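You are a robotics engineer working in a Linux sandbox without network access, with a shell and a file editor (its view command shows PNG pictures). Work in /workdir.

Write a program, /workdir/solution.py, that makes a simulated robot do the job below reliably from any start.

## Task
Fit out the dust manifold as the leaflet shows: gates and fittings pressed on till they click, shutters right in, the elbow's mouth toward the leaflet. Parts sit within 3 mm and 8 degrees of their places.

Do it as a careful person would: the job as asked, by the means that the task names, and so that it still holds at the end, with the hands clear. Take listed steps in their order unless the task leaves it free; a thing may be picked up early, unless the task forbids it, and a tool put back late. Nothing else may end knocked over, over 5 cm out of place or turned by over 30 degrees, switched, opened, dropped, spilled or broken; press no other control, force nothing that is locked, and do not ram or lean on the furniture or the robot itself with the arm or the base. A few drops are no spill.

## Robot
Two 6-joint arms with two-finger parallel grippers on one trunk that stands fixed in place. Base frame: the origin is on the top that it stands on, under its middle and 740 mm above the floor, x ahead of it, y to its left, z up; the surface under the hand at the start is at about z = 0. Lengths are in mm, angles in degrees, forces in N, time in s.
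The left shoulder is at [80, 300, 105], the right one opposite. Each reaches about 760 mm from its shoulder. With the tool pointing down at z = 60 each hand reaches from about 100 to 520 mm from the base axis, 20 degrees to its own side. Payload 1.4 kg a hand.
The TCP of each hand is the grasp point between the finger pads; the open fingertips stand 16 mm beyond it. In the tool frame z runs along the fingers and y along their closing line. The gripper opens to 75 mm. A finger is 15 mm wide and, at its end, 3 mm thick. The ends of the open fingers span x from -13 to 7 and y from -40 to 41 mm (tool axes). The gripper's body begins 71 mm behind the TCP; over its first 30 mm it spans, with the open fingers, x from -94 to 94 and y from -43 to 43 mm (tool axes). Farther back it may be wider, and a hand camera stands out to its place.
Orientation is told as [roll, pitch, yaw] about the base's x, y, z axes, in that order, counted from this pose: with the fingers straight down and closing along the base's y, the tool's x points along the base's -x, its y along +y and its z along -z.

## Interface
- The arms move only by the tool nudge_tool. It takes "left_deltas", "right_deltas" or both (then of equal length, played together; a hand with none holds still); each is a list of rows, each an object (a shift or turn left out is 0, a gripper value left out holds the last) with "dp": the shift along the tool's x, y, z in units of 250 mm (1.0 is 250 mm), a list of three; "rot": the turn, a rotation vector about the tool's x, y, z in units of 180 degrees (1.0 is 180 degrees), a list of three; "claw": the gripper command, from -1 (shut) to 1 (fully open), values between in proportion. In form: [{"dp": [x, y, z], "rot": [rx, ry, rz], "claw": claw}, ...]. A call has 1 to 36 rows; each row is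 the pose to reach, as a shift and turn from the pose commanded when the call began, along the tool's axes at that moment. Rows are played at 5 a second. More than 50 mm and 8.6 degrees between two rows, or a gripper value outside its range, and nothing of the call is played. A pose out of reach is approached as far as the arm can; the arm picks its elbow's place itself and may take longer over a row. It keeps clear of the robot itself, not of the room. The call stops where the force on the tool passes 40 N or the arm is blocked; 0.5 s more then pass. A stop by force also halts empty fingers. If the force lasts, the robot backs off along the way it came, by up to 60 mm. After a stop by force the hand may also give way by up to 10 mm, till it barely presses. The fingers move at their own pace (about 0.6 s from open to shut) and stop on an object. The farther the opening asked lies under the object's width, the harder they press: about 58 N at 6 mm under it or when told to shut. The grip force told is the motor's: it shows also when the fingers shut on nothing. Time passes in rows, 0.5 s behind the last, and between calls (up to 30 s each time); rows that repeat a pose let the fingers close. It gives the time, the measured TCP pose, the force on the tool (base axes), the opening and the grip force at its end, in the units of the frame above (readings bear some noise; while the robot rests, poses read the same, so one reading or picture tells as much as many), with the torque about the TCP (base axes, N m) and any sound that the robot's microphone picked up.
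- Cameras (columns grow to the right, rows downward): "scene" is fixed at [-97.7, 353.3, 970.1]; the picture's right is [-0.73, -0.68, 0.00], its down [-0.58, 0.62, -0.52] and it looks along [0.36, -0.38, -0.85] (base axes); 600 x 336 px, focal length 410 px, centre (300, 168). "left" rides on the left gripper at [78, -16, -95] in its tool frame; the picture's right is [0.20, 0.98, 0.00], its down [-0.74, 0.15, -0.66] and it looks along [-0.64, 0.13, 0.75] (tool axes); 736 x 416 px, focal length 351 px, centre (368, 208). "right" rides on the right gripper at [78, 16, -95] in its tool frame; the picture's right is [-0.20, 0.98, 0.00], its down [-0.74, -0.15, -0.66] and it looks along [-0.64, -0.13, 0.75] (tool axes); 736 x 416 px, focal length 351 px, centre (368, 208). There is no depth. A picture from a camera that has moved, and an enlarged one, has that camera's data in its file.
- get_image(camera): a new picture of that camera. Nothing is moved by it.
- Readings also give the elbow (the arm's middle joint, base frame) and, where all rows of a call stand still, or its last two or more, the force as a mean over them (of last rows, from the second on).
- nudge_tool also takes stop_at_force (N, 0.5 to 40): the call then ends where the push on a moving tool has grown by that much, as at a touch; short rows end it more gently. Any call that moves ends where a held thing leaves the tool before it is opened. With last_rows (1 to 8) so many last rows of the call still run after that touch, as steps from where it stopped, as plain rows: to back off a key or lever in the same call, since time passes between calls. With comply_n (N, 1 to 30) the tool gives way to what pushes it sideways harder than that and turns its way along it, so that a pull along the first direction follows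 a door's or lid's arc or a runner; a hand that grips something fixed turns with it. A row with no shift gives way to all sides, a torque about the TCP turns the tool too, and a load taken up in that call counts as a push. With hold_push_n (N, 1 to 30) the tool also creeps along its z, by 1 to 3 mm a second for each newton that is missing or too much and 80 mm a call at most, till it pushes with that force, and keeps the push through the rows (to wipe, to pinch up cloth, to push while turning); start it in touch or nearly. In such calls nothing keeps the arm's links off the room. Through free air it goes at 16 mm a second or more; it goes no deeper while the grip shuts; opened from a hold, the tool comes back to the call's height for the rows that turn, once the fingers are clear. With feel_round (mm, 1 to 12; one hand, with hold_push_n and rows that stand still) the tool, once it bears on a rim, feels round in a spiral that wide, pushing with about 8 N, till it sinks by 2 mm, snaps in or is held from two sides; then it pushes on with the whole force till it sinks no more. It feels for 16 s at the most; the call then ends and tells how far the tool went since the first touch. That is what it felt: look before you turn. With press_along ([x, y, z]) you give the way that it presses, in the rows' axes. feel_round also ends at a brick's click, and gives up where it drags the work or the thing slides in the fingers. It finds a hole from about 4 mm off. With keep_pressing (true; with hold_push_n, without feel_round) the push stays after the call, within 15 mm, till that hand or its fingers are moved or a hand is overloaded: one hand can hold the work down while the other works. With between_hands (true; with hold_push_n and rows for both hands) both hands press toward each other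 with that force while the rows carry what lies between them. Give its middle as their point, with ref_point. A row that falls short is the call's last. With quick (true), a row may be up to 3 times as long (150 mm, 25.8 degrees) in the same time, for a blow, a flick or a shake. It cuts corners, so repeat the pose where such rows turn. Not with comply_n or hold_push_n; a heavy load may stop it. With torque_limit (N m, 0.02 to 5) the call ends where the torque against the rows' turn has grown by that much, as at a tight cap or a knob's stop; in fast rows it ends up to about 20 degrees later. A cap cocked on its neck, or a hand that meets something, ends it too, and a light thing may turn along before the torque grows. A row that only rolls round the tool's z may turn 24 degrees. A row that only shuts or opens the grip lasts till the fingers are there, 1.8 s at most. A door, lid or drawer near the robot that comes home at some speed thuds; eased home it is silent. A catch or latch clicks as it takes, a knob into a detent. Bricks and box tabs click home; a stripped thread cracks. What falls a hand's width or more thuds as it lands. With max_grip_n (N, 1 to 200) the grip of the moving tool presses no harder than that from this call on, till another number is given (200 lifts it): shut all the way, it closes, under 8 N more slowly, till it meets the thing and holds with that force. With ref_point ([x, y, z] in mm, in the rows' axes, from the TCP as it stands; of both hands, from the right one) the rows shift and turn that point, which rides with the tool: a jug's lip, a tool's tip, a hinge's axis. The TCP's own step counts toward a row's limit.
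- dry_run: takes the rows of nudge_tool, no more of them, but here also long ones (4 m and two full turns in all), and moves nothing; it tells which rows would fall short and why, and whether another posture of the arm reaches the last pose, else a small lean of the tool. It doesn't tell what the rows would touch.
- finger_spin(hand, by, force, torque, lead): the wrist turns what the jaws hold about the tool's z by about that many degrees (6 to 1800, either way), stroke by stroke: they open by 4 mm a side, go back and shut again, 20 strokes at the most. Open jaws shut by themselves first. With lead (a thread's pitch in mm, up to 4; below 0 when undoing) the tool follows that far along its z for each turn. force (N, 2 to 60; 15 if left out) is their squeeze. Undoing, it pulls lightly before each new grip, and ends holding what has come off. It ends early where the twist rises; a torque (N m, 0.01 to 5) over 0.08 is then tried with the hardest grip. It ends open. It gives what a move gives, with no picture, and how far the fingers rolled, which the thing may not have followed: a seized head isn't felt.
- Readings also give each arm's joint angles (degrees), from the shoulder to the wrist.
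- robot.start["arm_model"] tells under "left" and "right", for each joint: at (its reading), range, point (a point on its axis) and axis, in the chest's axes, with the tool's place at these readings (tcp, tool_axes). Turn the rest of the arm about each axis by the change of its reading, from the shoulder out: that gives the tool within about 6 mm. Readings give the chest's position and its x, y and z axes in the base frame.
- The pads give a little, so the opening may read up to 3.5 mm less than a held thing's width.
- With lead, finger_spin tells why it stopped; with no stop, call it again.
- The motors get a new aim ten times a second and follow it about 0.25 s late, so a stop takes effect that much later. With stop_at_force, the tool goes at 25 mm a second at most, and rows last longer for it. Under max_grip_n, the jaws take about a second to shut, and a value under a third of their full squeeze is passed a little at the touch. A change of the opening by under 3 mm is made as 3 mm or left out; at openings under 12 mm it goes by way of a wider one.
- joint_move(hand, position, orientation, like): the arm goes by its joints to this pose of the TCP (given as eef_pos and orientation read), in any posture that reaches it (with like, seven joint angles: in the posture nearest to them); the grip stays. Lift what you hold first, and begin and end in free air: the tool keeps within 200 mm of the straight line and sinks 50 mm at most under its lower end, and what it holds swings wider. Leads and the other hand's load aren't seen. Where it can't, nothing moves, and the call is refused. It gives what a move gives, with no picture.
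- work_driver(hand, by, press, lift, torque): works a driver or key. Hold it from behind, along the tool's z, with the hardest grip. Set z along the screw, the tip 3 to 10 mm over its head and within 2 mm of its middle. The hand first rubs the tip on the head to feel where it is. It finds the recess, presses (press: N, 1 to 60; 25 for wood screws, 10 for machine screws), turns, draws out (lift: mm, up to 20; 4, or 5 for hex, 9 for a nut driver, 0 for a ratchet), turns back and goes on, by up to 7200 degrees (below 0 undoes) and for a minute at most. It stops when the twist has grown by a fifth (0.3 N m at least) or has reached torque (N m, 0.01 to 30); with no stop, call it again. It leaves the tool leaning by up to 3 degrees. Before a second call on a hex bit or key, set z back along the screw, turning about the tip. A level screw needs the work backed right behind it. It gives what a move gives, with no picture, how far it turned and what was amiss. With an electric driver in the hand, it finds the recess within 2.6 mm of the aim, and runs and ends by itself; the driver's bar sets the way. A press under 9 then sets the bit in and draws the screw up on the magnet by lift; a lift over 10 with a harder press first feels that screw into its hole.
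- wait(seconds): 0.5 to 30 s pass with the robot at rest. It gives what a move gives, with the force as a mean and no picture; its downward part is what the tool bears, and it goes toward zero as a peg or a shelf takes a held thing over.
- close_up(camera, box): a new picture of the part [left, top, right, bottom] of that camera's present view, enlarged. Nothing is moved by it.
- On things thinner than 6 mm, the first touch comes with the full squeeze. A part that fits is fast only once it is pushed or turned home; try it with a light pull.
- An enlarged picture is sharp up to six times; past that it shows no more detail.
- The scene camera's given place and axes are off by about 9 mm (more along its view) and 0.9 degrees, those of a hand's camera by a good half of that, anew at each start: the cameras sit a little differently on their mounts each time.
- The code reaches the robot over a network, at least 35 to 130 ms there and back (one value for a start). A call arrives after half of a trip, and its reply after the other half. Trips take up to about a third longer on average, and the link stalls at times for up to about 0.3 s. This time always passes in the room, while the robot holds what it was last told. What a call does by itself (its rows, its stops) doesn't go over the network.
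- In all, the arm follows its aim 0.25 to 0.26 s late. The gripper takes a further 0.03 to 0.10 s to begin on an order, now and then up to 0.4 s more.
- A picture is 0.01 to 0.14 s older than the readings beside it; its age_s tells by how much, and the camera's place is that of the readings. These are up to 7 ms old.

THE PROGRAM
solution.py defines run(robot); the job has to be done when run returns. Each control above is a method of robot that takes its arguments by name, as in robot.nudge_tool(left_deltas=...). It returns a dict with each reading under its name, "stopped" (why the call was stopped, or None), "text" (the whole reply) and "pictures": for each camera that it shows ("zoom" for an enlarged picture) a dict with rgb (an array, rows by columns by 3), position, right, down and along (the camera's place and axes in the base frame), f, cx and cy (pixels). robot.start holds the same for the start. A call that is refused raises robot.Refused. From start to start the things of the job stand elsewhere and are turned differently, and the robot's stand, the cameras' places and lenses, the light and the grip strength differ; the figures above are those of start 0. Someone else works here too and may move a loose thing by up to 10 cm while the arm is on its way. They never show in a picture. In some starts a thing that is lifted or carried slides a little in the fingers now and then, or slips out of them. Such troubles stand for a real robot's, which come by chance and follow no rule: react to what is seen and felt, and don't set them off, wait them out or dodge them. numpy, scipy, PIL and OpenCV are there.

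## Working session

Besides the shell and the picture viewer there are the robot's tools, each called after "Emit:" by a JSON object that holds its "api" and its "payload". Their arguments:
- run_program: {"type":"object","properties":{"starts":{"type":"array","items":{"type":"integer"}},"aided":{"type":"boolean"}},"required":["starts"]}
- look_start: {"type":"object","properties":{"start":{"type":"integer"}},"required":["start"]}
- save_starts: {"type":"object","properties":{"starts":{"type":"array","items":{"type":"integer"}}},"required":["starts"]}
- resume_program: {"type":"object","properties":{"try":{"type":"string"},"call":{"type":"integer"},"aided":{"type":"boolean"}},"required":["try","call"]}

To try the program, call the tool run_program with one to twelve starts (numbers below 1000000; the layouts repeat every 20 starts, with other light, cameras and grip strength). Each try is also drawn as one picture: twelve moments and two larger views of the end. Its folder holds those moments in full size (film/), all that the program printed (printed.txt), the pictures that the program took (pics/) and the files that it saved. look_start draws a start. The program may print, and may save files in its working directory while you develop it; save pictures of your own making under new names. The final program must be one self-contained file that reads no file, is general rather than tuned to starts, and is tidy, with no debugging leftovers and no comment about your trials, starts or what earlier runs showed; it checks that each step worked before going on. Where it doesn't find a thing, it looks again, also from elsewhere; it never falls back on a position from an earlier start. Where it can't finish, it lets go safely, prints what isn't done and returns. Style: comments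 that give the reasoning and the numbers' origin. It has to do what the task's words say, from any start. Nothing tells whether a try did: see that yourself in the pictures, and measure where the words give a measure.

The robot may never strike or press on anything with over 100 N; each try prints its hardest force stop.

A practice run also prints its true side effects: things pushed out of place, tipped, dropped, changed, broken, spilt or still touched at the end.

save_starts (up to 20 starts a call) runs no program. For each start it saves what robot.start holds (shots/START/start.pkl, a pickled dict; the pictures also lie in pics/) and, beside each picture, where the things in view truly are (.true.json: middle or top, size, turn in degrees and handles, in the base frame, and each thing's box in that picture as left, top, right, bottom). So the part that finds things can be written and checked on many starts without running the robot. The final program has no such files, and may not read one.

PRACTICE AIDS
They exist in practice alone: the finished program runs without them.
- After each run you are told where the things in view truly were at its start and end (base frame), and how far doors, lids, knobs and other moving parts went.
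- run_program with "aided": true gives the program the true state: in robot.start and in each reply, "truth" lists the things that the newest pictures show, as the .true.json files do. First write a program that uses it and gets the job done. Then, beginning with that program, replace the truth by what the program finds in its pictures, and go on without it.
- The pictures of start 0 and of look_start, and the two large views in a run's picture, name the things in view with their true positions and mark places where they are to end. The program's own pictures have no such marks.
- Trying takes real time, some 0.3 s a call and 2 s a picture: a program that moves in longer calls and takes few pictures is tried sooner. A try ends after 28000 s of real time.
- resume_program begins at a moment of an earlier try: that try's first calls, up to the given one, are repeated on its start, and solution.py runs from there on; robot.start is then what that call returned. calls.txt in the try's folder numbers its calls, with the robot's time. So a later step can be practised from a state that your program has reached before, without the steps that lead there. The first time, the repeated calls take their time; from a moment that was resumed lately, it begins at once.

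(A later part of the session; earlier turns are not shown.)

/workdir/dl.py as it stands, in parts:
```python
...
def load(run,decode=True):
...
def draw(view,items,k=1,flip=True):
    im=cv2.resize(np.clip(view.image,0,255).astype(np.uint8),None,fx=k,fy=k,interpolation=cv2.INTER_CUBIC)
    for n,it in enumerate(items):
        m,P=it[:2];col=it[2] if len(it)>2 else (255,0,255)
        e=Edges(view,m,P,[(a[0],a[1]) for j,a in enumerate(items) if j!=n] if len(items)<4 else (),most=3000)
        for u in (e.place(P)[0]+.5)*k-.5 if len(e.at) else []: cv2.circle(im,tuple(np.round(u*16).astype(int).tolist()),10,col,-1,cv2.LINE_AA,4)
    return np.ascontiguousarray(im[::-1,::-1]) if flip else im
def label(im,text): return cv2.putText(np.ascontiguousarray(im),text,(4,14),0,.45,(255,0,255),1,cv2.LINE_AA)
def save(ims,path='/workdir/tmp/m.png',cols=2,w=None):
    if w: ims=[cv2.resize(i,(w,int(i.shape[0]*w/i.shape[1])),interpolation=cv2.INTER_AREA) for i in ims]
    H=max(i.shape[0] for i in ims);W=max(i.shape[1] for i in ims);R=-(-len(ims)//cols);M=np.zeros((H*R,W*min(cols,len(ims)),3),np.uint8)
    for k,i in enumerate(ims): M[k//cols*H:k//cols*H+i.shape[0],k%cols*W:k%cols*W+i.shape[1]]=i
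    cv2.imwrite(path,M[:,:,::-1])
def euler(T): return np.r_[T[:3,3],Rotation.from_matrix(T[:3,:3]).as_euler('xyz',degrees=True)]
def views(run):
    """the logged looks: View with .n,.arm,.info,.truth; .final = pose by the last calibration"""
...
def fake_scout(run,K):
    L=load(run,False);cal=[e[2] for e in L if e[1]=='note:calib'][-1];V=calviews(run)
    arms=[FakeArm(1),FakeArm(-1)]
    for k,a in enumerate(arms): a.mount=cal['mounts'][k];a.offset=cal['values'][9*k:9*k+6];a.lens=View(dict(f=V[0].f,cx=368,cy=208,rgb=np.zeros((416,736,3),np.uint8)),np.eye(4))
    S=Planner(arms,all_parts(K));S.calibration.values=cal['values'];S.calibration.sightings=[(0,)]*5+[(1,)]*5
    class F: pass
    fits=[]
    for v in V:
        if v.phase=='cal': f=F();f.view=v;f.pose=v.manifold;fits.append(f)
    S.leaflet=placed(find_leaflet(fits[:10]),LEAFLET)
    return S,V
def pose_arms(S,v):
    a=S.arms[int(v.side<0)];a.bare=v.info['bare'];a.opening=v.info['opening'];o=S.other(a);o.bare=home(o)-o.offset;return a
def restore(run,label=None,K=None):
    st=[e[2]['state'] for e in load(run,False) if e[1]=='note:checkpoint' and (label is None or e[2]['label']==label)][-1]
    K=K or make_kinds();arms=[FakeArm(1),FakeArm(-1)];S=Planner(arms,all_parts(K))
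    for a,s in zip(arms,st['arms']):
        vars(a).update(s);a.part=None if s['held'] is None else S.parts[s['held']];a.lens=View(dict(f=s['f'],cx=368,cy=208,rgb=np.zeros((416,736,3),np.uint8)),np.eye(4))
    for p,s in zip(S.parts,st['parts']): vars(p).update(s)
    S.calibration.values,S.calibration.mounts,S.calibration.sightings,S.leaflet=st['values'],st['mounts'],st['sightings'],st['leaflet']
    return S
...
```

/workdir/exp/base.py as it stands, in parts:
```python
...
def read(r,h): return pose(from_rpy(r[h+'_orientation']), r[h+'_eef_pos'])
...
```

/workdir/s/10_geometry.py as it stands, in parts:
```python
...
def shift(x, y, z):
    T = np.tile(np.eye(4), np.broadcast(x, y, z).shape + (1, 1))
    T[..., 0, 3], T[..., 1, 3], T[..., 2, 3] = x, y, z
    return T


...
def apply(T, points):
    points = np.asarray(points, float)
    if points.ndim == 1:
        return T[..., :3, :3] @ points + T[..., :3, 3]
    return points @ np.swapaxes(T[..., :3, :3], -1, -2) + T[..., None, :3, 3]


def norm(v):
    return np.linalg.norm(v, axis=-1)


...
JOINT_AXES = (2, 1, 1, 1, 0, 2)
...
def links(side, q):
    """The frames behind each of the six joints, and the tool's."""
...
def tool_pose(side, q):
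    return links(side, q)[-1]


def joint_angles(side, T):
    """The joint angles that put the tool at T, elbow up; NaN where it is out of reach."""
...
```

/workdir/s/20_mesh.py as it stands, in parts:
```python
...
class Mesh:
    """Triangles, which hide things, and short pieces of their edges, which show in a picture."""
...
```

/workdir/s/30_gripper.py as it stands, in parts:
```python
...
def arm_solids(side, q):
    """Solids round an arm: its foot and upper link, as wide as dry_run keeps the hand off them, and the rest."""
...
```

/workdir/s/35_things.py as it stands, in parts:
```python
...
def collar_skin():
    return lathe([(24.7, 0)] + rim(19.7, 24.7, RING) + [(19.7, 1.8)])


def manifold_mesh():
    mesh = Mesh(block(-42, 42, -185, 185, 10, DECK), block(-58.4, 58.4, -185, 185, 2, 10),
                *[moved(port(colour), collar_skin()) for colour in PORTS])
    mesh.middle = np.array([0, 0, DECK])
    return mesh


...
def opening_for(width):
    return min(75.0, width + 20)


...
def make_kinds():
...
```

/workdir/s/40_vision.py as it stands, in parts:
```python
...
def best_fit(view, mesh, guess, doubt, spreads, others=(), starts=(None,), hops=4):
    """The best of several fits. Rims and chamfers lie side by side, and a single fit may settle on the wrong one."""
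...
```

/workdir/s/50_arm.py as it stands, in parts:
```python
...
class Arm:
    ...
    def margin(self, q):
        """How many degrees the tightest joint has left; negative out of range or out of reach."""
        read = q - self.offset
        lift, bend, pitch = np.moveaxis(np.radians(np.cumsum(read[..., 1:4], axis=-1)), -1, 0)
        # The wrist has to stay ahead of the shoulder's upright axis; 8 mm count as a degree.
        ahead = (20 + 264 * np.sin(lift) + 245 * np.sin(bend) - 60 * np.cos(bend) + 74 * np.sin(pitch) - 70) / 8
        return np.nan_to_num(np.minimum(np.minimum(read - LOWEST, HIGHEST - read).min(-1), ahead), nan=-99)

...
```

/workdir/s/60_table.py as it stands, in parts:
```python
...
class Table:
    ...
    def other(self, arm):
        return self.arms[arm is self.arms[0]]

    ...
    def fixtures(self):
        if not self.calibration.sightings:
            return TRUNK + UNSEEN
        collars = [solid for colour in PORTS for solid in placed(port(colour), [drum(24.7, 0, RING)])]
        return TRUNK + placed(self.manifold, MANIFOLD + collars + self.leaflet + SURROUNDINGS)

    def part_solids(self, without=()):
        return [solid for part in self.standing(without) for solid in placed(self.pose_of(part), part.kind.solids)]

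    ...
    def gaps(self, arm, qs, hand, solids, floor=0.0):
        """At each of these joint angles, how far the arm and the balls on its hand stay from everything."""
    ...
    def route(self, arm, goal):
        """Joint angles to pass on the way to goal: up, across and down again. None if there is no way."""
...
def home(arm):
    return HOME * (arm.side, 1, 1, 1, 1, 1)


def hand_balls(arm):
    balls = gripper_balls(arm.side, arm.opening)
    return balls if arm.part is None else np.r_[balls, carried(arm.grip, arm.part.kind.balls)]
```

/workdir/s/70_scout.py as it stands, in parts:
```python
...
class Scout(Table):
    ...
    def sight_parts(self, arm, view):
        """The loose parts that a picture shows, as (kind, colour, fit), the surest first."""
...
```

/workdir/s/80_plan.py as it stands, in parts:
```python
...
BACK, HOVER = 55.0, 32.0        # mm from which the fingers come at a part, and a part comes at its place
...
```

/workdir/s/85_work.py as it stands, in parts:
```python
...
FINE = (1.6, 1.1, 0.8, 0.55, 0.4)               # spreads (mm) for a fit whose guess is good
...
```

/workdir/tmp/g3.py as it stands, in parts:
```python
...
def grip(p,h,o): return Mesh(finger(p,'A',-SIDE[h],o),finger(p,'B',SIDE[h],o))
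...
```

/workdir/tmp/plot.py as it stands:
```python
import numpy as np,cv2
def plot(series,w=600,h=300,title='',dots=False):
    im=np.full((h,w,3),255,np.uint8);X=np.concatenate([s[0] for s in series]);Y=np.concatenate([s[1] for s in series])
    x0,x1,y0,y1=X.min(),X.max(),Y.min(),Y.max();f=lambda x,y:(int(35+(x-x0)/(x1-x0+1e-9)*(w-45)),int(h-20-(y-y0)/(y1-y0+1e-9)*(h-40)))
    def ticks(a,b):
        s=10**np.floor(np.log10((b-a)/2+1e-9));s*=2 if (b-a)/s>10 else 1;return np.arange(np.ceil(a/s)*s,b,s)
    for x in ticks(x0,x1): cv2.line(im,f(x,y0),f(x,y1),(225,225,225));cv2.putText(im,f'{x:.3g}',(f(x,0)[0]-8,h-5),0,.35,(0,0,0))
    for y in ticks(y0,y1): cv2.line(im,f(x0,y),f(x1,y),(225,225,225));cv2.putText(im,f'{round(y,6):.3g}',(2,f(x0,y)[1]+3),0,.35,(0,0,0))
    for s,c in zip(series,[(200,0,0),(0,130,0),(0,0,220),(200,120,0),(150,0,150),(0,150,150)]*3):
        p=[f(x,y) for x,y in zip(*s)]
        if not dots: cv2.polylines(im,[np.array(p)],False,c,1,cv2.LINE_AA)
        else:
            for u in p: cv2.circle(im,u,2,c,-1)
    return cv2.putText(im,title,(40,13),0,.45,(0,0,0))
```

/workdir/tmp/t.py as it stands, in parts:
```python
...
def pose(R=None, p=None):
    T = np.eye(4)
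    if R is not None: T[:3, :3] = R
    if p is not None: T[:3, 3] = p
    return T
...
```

View /workdir/runs/017_start1/film.png

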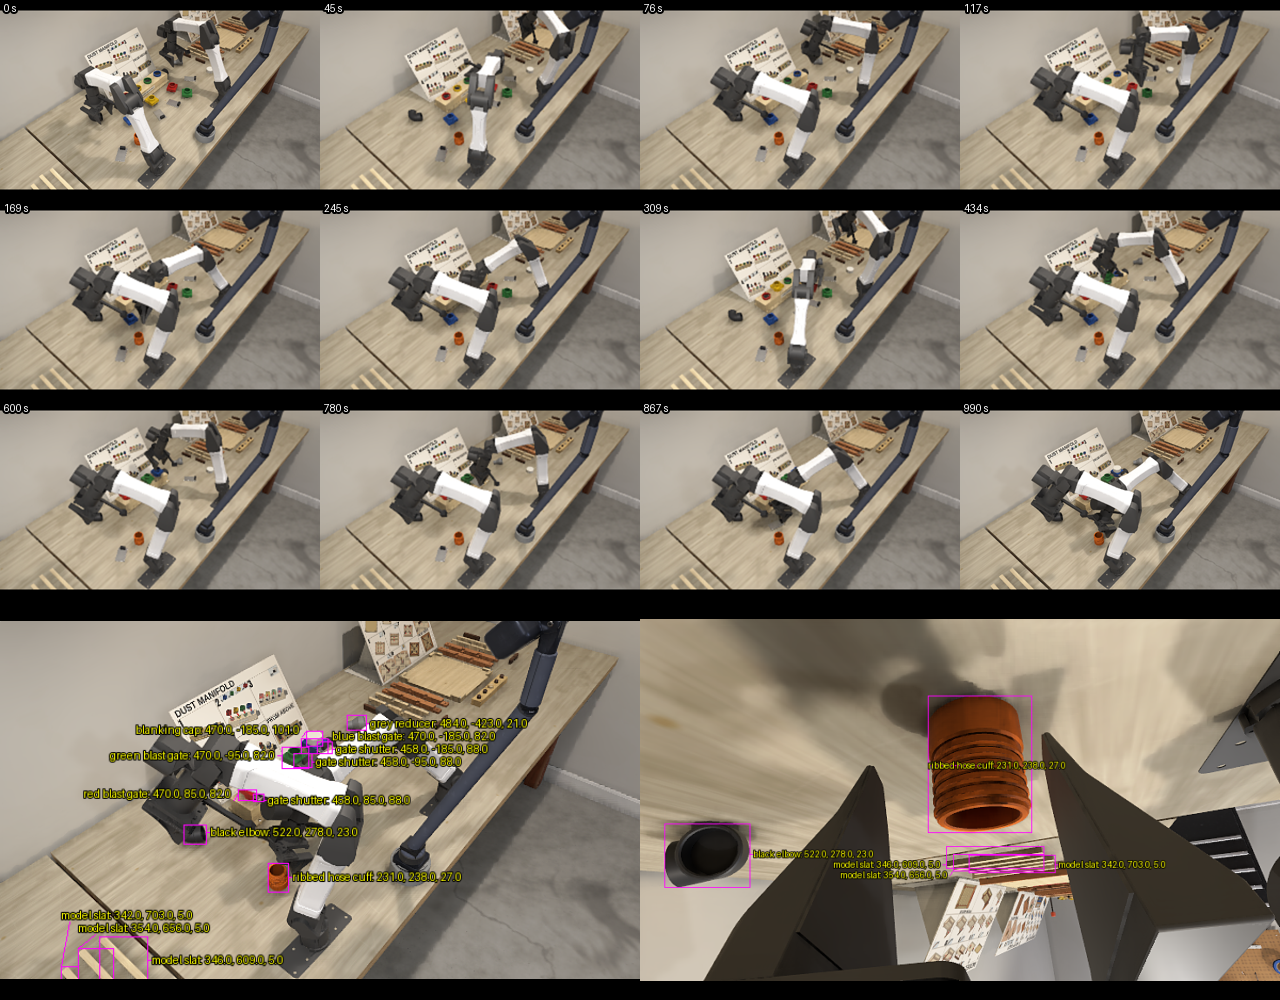

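```bash
cd /workdir; export OMP_NUM_THREADS=1 OPENBLAS_NUM_THREADS=1; cat > sh.py <<'E'
# usage: sh.py RUN views(a-b or a,b,c) [labels|all] [cols] : montage of the fits shown
import sys;exec(open('/workdir/dl.py').read())
K=make_kinds();M={k:v.mesh for k,v in K.items()};M['collar']=Mesh(collar_skin());M['manifold']=manifold_mesh()
want=set(n for w in sys.argv[2].split(',') for n in range(int(w.split('-')[0]),int(w.split('-')[-1])+1));L=load(sys.argv[1],False);labels=sys.argv[3].split(',') if len(sys.argv)>3 and sys.argv[3]!='all' else None
S={e[2]['view']:e[2] for e in L if e[1]=='note:show'};ims=[]
for v in views(sys.argv[1]):
    s=S.get(v.n,dict(label='look',poses=[]))
    if v.n in want and (labels is None or s['label'] in labels):
        ims.append(label(cv2.resize(draw(v,[(M[n],P,c) for (n,P),c in zip(s['poses'],[(255,0,255),(0,255,255),(0,255,0)])]),(736,416)),f"{v.n} {s['label']}"))
cols=int(sys.argv[4]) if len(sys.argv)>4 else 3
print(len(ims));save(ims[:cols*cols+cols],cols=cols,w=min(736,1600//cols))
E
python3 sh.py 017_start1 347,364,368,534,544,557 all 2
```

```text
6
```

View /workdir/tmp/m.png

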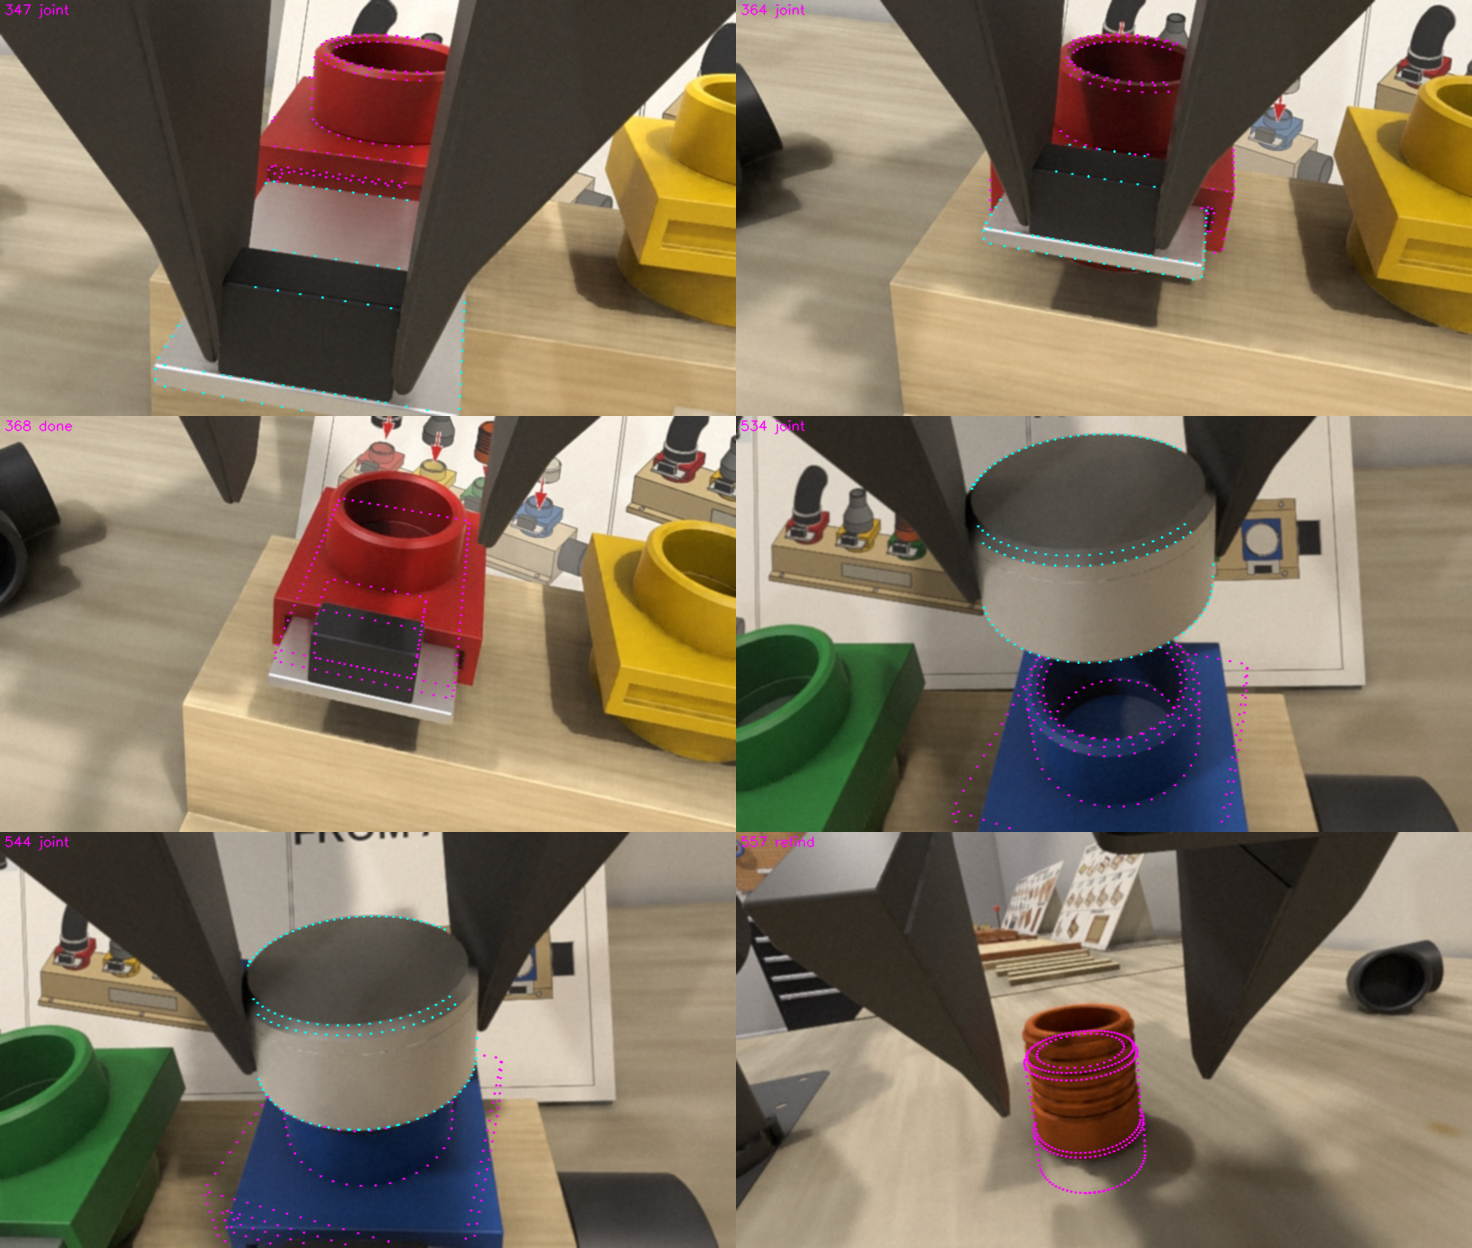

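```bash
cd /workdir; export OMP_NUM_THREADS=1 OPENBLAS_NUM_THREADS=1; for i in 2 3 4; do echo "-- $i"; tail -14 runs/017_start$i/debug.txt | cut -c1-150; done; cat > tmp/t45.py <<'E'
exec(open('/workdir/dl.py').read())
V={v.n:v for v in views('017_start1')}
a=np.ascontiguousarray(V[534].rgb[::-1,::-1]);print(a.shape)
h,w=a.shape[:2];c=a[int(h*.1):int(h*.5),int(w*.6):int(w*.85)]
b=np.ascontiguousarray(V[368].rgb[::-1,::-1]);b=b[int(h*.1):int(h*.8),int(w*.3):int(w*.75)]
V4={v.n:v for v in views('017_start4')};n=max(V4)
K=make_kinds();s=[e[2] for e in load('017_start4',False) if e[1]=='note:show'][-1]
save([cv2.resize(c,None,fx=500/c.shape[0],fy=500/c.shape[0],interpolation=cv2.INTER_CUBIC),cv2.resize(draw(V4[n],[(K['gate'].mesh,s['poses'][0][1])]),(884,500))],cols=2)
E
python3 tmp/t45.py
```

```text
-- 2
[20] sight left 0.35 q [ -45.   23.   68.   78.   29. -115.] miss [-0.76 -1.49 -1.82  0.08  3.01  0.32] -> [-0.31 -0.95 -1.47  0.08  2.33  0.21]
[22] sight left 0.42 q [ -59.   16.  103.   50.   56. -103.] miss [-1.35  2.22 -1.53 -0.06 -0.8   0.01] -> [-0.15  0.84 -1.1   0.02 -0.34  0.04]
[24] sight left 0.43 q [-59.  37.  75.  79.  58. -90.] miss [ 0.88 -0.69 -0.99 -0.12 -0.51  0.3 ] -> [ 0.74 -0.57 -0.41 -0.12 -0.48  0.21]
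[31] sight right 0.43 q [ 57.  22.  88.  50. -44. 103.] miss [  5.1  -11.4   -2.24   2.97   0.31  -3.44] -> [ 0.02 -0.02 -0.02  0.02 -0.02  0.  ]
[34] sight right 0.45 q [28. 29. 60. 73. 17.  4.] miss [-2.5  -1.09 -3.24 -1.3   2.3  -0.97] -> [ 1.48 -0.94  0.41 -0.12  0.54 -0.14]
[37] sight right 0.44 q [ 47.  23.  68.  57.  -3. -64.] miss [ 0.22 -3.41 -0.62 -0.42  0.34 -0.21] -> [ 0.24 -1.56 -0.43 -0.08  0.22 -0.01]
[40] sight right 0.42 q [ 66.  41.  62.  80. -59.  92.] miss [ 0.63  0.45 -0.85  0.33 -0.67 -0.07] -> [ 0.61  0.2  -0.39  0.18 -0.57 -0.08]
[43] sight right 0.45 q [ 46.  34.  42.  78.   1. -66.] miss [-0.08 -2.03  0.09 -0.24 -0.04 -0.02] -> [-0.02 -1.15  0.12 -0.1  -0.04  0.04]
slot red gate [np.float64(0.69), np.float64(0.43)] 0.40271330661376137 88
slot yellow gate [np.float64(0.69), np.float64(0.38)] 0.007838458275722715 92
slot green gate [np.float64(0.68), np.float64(0.44)] 0.02462631756463285 98
slot blue gate [np.float64(0.73), np.float64(0.36)] 0.36619015380293707 104
[104] checkpoint survey
== red gate left lean 22 width 56 to red [476.98 181.53  57.2    0.     0.    -0.49]
-- 3
[119] checkpoint yellow gate yellow
== blue gate right lean 37 width 40 to None [200.3  150.68   0.     0.     0.   113.75]
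[126] refind blue gate [ 0.51 -0.1  -0.22 -0.04  0.29  0.14] 0.66 0.65 267
[128] refind blue gate [-1.83  0.38 -0.06  0.02 -0.05  0.13] 0.65 0.67 256
   run [-1.85  1.17  0.66 -0.12  0.1  -0.64] lag [ 0.56  1.28  0.84 -1.01 -0.9   0.67]
   run [-0.3   1.08  1.58  0.23  0.24 -0.1 ] lag [ 0.49  1.26  0.67 -1.   -0.6  -0.84]
   run [-0.19 -1.36 -1.66 -0.69  0.6  -0.76] lag [ 0.44  1.5   0.54 -0.62 -0.67  0.77]
  width 39.0 40 grip off [-2.   -1.1  -0.53  0.2  -0.35 -1.12]
[137] in hand [ 0.17  0.28  0.43  0.03 -0.11 -0.18] 0.77 0.72 216
[141] in hand [ 0.08 -0.01 -0.03 -0.19 -0.07 -0.09] 0.75 0.70 215
  put down [ 1.07  1.6   4.27  0.33 -1.26 -0.4 ] lag [ 0.18  2.    2.08 -1.61  0.76 -0.62] [-0.5 -1.8  8.7]
[147] refind blue gate [ 2.94  0.94  4.33  0.82  0.29 -0.59] 0.73 0.62 263
[147] checkpoint blue gate None
== blue gate right lean 22 width 56 to blue [ 432.06 -137.9    57.2     0.      0.     -0.51]
-- 4
[211] checkpoint blue gate blue
== yellow gate right lean 45 width 40 to None [269.94 169.44   0.     0.     0.   -95.13]
[216] refind yellow gate [ 1.47  0.56 -0.51  0.29 -0.13 -0.31] 0.56 0.57 240
[218] refind yellow gate [-0.97 -0.07 -0.1  -0.41  0.19  0.25] 0.62 0.65 215
   run [-1.29 -0.25 -2.01 -0.65 -0.65  0.45] lag [-0.35  1.39 -1.36 -1.14  0.53  0.75]
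   run [ 1.42  0.81 -0.3  -0.08  0.13 -0.09] lag [-0.52  1.71 -1.96 -0.74  0.75  0.94]
  width 37.8 40 grip off [ 0.84  0.53 -1.27 -0.03 -0.14 -0.09]
[225] in hand [-0.82 -1.37 -0.44 -0.38 -0.23 -0.11] 0.76 0.73 191
[229] in hand [ 0.07  0.05 -0.03  0.04 -0.13 -0.09] 0.67 0.68 192
  put down [ 1.15  2.25  3.75  1.24 -0.13  0.6 ] lag [-0.31  2.22  1.59 -0.48 -0.38  0.53] [-0.8 -1.1  6.7]
[235] refind yellow gate [ 2.76  2.98  3.29  1.03 -0.17  0.44] 0.55 0.60 227
[235] checkpoint yellow gate None
== yellow gate left lean 22 width 56 to yellow [419.91  43.4   57.2    0.     0.     0.24]
[243] refind yellow gate [-14.53   1.15  -0.23  -0.41  -0.08  -6.  ] 0.12 0.11 321
(416, 736, 3)
```

View /workdir/tmp/m.png

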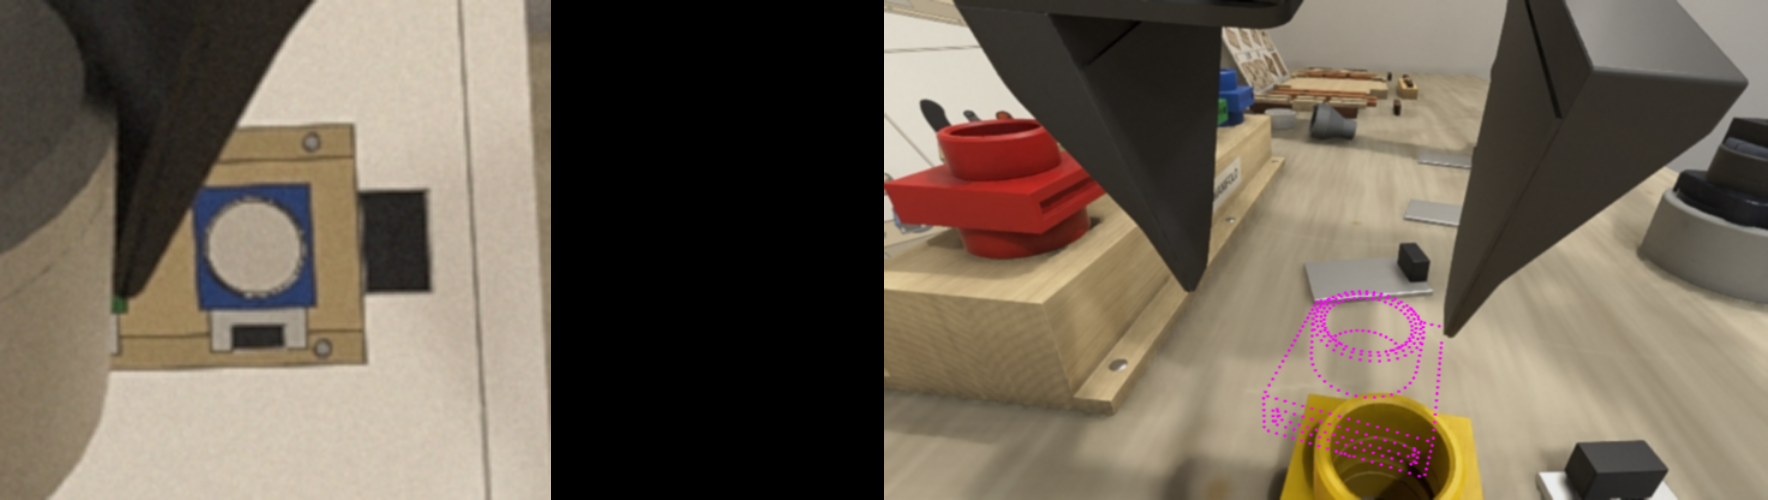

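```bash
cd /workdir; export OMP_NUM_THREADS=1 OPENBLAS_NUM_THREADS=1; sed -i 's/S=Planner(arms,all_parts(K))$/S=Worker(arms,all_parts(K))/' dl.py; sed -i "s/    S.calibration.values,S.calibration.mounts,S.calibration.sightings,S.leaflet=st\['values'\],st\['mounts'\],st\['sightings'\],st\['leaflet'\]/&;S.random.bit_generator.state=st['random']/" dl.py; cat > tmp/t46.py <<'E'
exec(open('/workdir/dl.py').read())
K=make_kinds()
for run in ('017_start2','017_start3'):
    S=restore(run,None,K);move=min((m for m in map(S.plan,[p for p in S.parts[:4] if not p.fitted]) if m),key=lambda m:m.cost)
    arm=move.arm;o=S.other(arm);print(run,move.part,arm.name,'q',arm.q,'other',o.q)
    o.bare=home(o)-o.offset;arm.opening=opening_for(move.width)
    g=joint_angles(arm.side,move.part.pose@move.grip@shift(0,0,-BACK));print('goal',g,arm.margin(g),euler(tool_pose(arm.side,g)))
    hand,solids=hand_balls(arm),S.solids(arm)
    for q in (arm.q,g):
        radius = max(norm(tool_pose(arm.side, q)[:2, 3] - (60, 300 * arm.side)), 200)
        for rise in (0,15,35,70,110,170):
            up=q-(0,np.degrees(rise/radius),0,0,0,0)
            near,far=arm_solids(o.side,o.q)
            print(rise,round(float(arm.margin(up)),1),[round(S.gaps(arm,up,hand,s,f)[0],1) for s,f in (([],47),(S.fixtures(),0),(near,0),(far,0),(S.part_solids(),0))])
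    print(S.route(arm,g))
E
python3 tmp/t46.py
```

```text
017_start2 red gate left q [  2.3  -41.79 138.72  63.82 -17.14 -62.77] other [-25.09 -15.85  84.67  75.17   0.12  -0.23]
goal [-57.28  34.13  70.22  65.65  20.45  64.76] 22.023356986619106 [ 317.61  -62.48   77.66 -179.36   22.67 -170.59]
0 5.7 [np.float64(16.7), np.float64(16.7), np.float64(16.7), np.float64(16.7), np.float64(16.7)]
15 4.2 [np.float64(16.7), np.float64(16.7), np.float64(16.7), np.float64(16.7), np.float64(16.7)]
35 2.2 [np.float64(16.7), np.float64(16.7), np.float64(16.7), np.float64(16.7), np.float64(16.7)]
70 -1.6 [np.float64(16.7), np.float64(16.7), np.float64(16.7), np.float64(16.7), np.float64(16.7)]
110 -6.1 [np.float64(16.7), np.float64(16.7), np.float64(16.7), np.float64(16.7), np.float64(16.7)]
170 -12.8 [np.float64(10.8), np.float64(16.7), np.float64(16.7), np.float64(16.7), np.float64(16.7)]
0 22.0 [np.float64(12.6), np.float64(59.6), np.float64(59.6), np.float64(59.6), np.float64(27.1)]
15 22.0 [np.float64(25.7), np.float64(60.0), np.float64(60.0), np.float64(60.0), np.float64(35.8)]
35 22.0 [np.float64(43.2), np.float64(60.0), np.float64(60.0), np.float64(60.0), np.float64(49.7)]
70 22.0 [np.float64(60.0), np.float64(60.0), np.float64(60.0), np.float64(60.0), np.float64(60.0)]
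110 22.0 [np.float64(60.0), np.float64(60.0), np.float64(60.0), np.float64(60.0), np.float64(60.0)]
170 22.0 [np.float64(60.0), np.float64(60.0), np.float64(60.0), np.float64(60.0), np.float64(60.0)]
None
017_start3 blue gate right q [ 84.21  25.39  82.05  51.29 -32.59 -53.27] other [ 24.95 -14.56  85.09  75.02   0.09  -0.27]
goal [68.19 33.04 70.87 59.44 15.9  42.64] 28.171422110804862 [ 213.17  128.28   84.41 -179.94   22.87  -66.81]
0 36.3 [np.float64(36.0), np.float64(15.7), np.float64(51.1), np.float64(60.0), np.float64(43.5)]
15 36.3 [np.float64(49.8), np.float64(14.9), np.float64(56.4), np.float64(60.0), np.float64(53.3)]
35 36.3 [np.float64(60.0), np.float64(14.9), np.float64(60.0), np.float64(60.0), np.float64(60.0)]
70 36.3 [np.float64(60.0), np.float64(16.9), np.float64(60.0), np.float64(60.0), np.float64(60.0)]
110 35.5 [np.float64(60.0), np.float64(14.6), np.float64(60.0), np.float64(60.0), np.float64(60.0)]
170 31.1 [np.float64(60.0), np.float64(10.1), np.float64(60.0), np.float64(60.0), np.float64(60.0)]
0 28.2 [np.float64(19.7), np.float64(60.0), np.float64(60.0), np.float64(60.0), np.float64(27.1)]
15 28.2 [np.float64(33.1), np.float64(60.0), np.float64(60.0), np.float64(60.0), np.float64(36.3)]
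35 28.2 [np.float64(51.0), np.float64(60.0), np.float64(60.0), np.float64(60.0), np.float64(50.7)]
70 28.2 [np.float64(60.0), np.float64(60.0), np.float64(60.0), np.float64(60.0), np.float64(60.0)]
110 28.2 [np.float64(60.0), np.float64(60.0), np.float64(60.0), np.float64(60.0), np.float64(60.0)]
170 28.2 [np.float64(60.0), np.float64(60.0), np.float64(60.0), np.float64(60.0), np.float64(60.0)]
None
```

```bash
cd /workdir; export OMP_NUM_THREADS=1 OPENBLAS_NUM_THREADS=1; cat > tmp/t47.py <<'E'
exec(open('/workdir/dl.py').read())
K=make_kinds();S=restore('017_start1',None,K)
for p in S.parts[8:]: print(p,p.pose is not None and apply(p.pose,p.kind.mesh.middle),p.merit)
print(euler(S.manifold))
v=[v for v in views('017_start1') if v.n==557][0];arm=pose_arms(S,v);print(arm.q,euler(v.pose),euler(arm.tool))
t=time.time()
for k,c,f in S.sight_parts(arm,v): print(c,k.name,round(f.merit,2),round(f.outline,2),apply(f.pose,k.mesh.middle),euler(f.pose)[3:])
print(time.time()-t)
P=S.parts[10].pose
for st in ([0,0,0],[0,0,6],[0,0,12],[0,10,5]):
    f=best_fit(v,K['cuff'].mesh,shift(*st)@P,(9,9,6,1.5,1.5,9),(4.5,2.4)+FINE);print(st,round(f.outline,2),round(f.score,2),apply(f.pose,K['cuff'].mesh.middle))
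for n,nm,kw,r in load('017_start1',False):
    if nm=='note:play' and n>553: print(n,kw['arm'],kw['aim'],kw['lag'])
E
python3 tmp/t47.py; grep refind runs/017_start*/debug.txt | awk '{$1="";print}' | cut -c1-100 | awk 'NR%1==0' | head -60
```

```text
black elbow [523.06 274.5   19.13] 1.13749591531465
grey reducer [ 479.93 -429.06   18.17] 0.7419024739743771
orange cuff [230.64 237.92  24.09] 1.0435817683651394
white cap [ 259.18 -492.03   11.03] 0.677734771153025
[470.84 -54.26   0.     0.     0.    -0.53]
[71.25 42.01 64.06 44.28  0.63  4.13] [189.86 105.27 102.45 109.95  -4.71 154.91] [ 231.5   200.94   60.45 -178.27   29.61 -104.  ]
orange cuff 0.96 0.65 [236.89 240.23  34.63] [0.12 0.16 2.25]
0.11150240898132324
[0, 0, 0] 0.26 0.28 [237.21 241.16  22.63]
[0, 0, 6] 0.66 0.59 [236.84 240.1   34.71]
[0, 0, 12] 0.66 0.59 [236.83 240.08  34.72]
[0, 10, 5] 0.17 0.23 [233.8  249.86  32.5 ]
554 right [15.9  17.31 72.68 66.77 -0.31 -0.37] [ 0.09 -1.22 -1.12  1.07  0.2  -0.04]
555 right [73.32 39.61 61.44 43.53  3.21  3.96] [ 0.3   0.43 -0.55 -0.77  1.32  0.08]
556 right [72.05 43.38 63.84 43.53  0.04  2.52] [ 0.02  1.19  0.12  0.   -0.07 -1.2 ]
 refind yellow gate [-0.44 3. 1.59 0.27 0.08 -0.37] 0.62 0.52 321
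 refind yellow gate [-0.41 0. 0.21 0.06 0.14 -0.01] 0.60 0.56 308
 refind red gate [ 0.99 0.81 0.96 0.42 -0.23 0.19] 0.72 0.59 316
 refind red gate [-0.82 0.24 0.16 0.02 0.05 0.05] 0.73 0.62 308
 refind green gate [ 1.88 -0.44 1.62 0.15 -0.04 0.11] 0.63 0.56 273
 refind green gate [-0.84 0.28 0.03 0.05 -0.03 0.01] 0.72 0.62 248
 refind green gate [ 2.11 -1.93 0.05 -0.51 0.37 -0.13] 0.73 0.64 254
 refind green gate [-0.9 8.34 1.24 1.4 -0.03 0.02] 0.64 0.59 321
 refind green gate [-0.22 0.45 0.43 0.16 -0. 0.03] 0.71 0.61 315
 refind blue gate [-3.36 -3.49 -5.9 -0.14 0.46 0.27] 0.73 0.55 274
 refind blue gate [-0.03 -0.19 -0.01 0.18 0.02 0.19] 0.73 0.60 274
 refind blue gate [ 1.79 0.43 -0.2 -0.55 0.31 -0.02] 0.77 0.63 278
 refind blue gate [ 0.17 8.09 1.35 1.35 -0.11 -0.23] 0.61 0.56 323
 refind blue gate [-0.78 1.04 0.42 0.22 -0.04 0.14] 0.65 0.60 308
 refind steel shutter [ 2.75 -0.42 -0. -0.36 -0.39 -0.18] 0.44 0.60 148
 refind steel shutter [ 0.34 -0.91 0.09 0.23 0.34 -0.23] 0.38 0.56 138
 refind steel shutter [ 2.83 5.25 1.06 0.2 0.32 -0.63] 0.46 0.60 126
 refind steel shutter [ 0.62 -0.32 0.28 0.02 0.48 -0.38] 0.52 0.60 128
 refind steel shutter [-3.32 7.24 -3.05 -1.2 -1.25 3.13] 0.54 0.61 130
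 refind steel shutter [ 1.6 1.95 -0.06 -0.05 0.34 0.04] 0.60 0.66 118
 refind steel shutter [ 2.02 -1.83 -0.58 1.22 0.88 0.64] 0.53 0.62 168
 refind steel shutter [ 0.38 -0.34 1.57 -0.82 -0.25 -0.3 ] 0.48 0.59 163
 refind steel shutter [ 7.52 4.61 -6.48 2.53 0.62 1.77] 0.64 0.66 170
 refind steel shutter [ 1.51 2.92 10.69 -0.43 -0.95 -0.81] 0.50 0.59 123
 refind steel shutter [-1.34 0.09 -0.2 -1.29 0.39 -0.3 ] 0.63 0.68 122
 refind white cap [-2.79 1.98 -2.92 -1.13 -0.22 1.5 ] 0.61 0.46 188
 refind white cap [ 0.41 0.01 0.94 0.49 1.36 -0.38] 0.46 0.40 180
 refind orange cuff [ 3.98 -3.94 -0.54 0.7 -0.46 2.51] 0.21 0.30 306
 refind yellow gate [ 4.34 -7.16 -2.74 -0.29 0.21 0.13] 0.60 0.47 323
 refind yellow gate [ 0.62 -1.15 0.24 0.07 -0.06 -0.13] 0.63 0.57 316
 refind blue gate [ 0.51 -0.1 -0.22 -0.04 0.29 0.14] 0.66 0.65 267
 refind blue gate [-1.83 0.38 -0.06 0.02 -0.05 0.13] 0.65 0.67 256
 refind blue gate [ 2.94 0.94 4.33 0.82 0.29 -0.59] 0.73 0.62 263
 refind green gate [-0.21 1.51 -1.94 0.35 -0.06 -0.21] 0.70 0.54 321
 refind green gate [-0.14 0.54 0.37 -0.07 -0.02 0.03] 0.70 0.61 312
 refind red gate [ 1.69 -0.58 0.43 0.25 -0.1 -0.43] 0.75 0.54 322
 refind red gate [-1.05 -0.85 0.74 -0.13 -0.17 -0.13] 0.74 0.60 311
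 refind blue gate [-5.43 -0.14 -9.5 0.44 1.41 0.06] 0.73 0.58 254
 refind blue gate [ 0.11 -0.23 -0.22 0.12 0.08 0.15] 0.70 0.63 261
 refind blue gate [ 0.75 -2.52 2.03 -0.54 0.25 -0.29] 0.75 0.55 274
 refind blue gate [-2.31 4.76 -4.25 1. -0.1 0.13] 0.61 0.58 323
 refind blue gate [ 0.02 0.54 0.76 0.02 -0.03 0.1 ] 0.69 0.63 306
 refind yellow gate [ 1.47 0.56 -0.51 0.29 -0.13 -0.31] 0.56 0.57 240
 refind yellow gate [-0.97 -0.07 -0.1 -0.41 0.19 0.25] 0.62 0.65 215
 refind yellow gate [ 2.76 2.98 3.29 1.03 -0.17 0.44] 0.55 0.60 227
 refind yellow gate [-14.53 1.15 -0.23 -0.41 -0.08 -6. ] 0.12 0.11 321
```

```bash
cd /workdir; export OMP_NUM_THREADS=1 OPENBLAS_NUM_THREADS=1; cat > tmp/t48.py <<'E'
exec(open('/workdir/dl.py').read());exec(open('/workdir/tmp/plot.py').read())
def grav(side,q):
    F=links(side,q);m=[(1,(0,0,140),1.2),(2,(130,0,50),1.0),(3,(0,0,-40),.45),(5,(0,0,-40),.9)]
    t=np.zeros(6)
    for k,p,w in m:
        P=apply(F[k],p)
        for j in range(min(k+1,6)): t[j]+=F[j][:3,JOINT_AXES[j]]@np.cross(P-F[j][:3,3],(0,0,-9.81*w))/1000
    return t
ims=[]
for name,side in (('right',-1),('left',1)):
    D=[]
    for n,nm,kw,r in load('017_start1',False):
        if nm=='note:play' and kw['arm']==name and np.abs(kw['lag']).max()<3.2 and np.abs(kw['force']).max()<6: D.append((kw['bare']-kw['q0'],kw['lag'],grav(side,kw['bare']),kw['bare']))
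    D=np.array(D)
    for j in range(6):
        x=D[:,2,j] if 0<j<5 else D[:,3,j]
        ims.append(plot([(x[D[:,0,j]*s>.5],D[D[:,0,j]*s>.5,1,j]) for s in (1,-1)],title=f'{name} J{j+1}',dots=True,w=520,h=240))
save(ims,cols=3)
E
python3 tmp/t48.py
```

```text
(no output)
```

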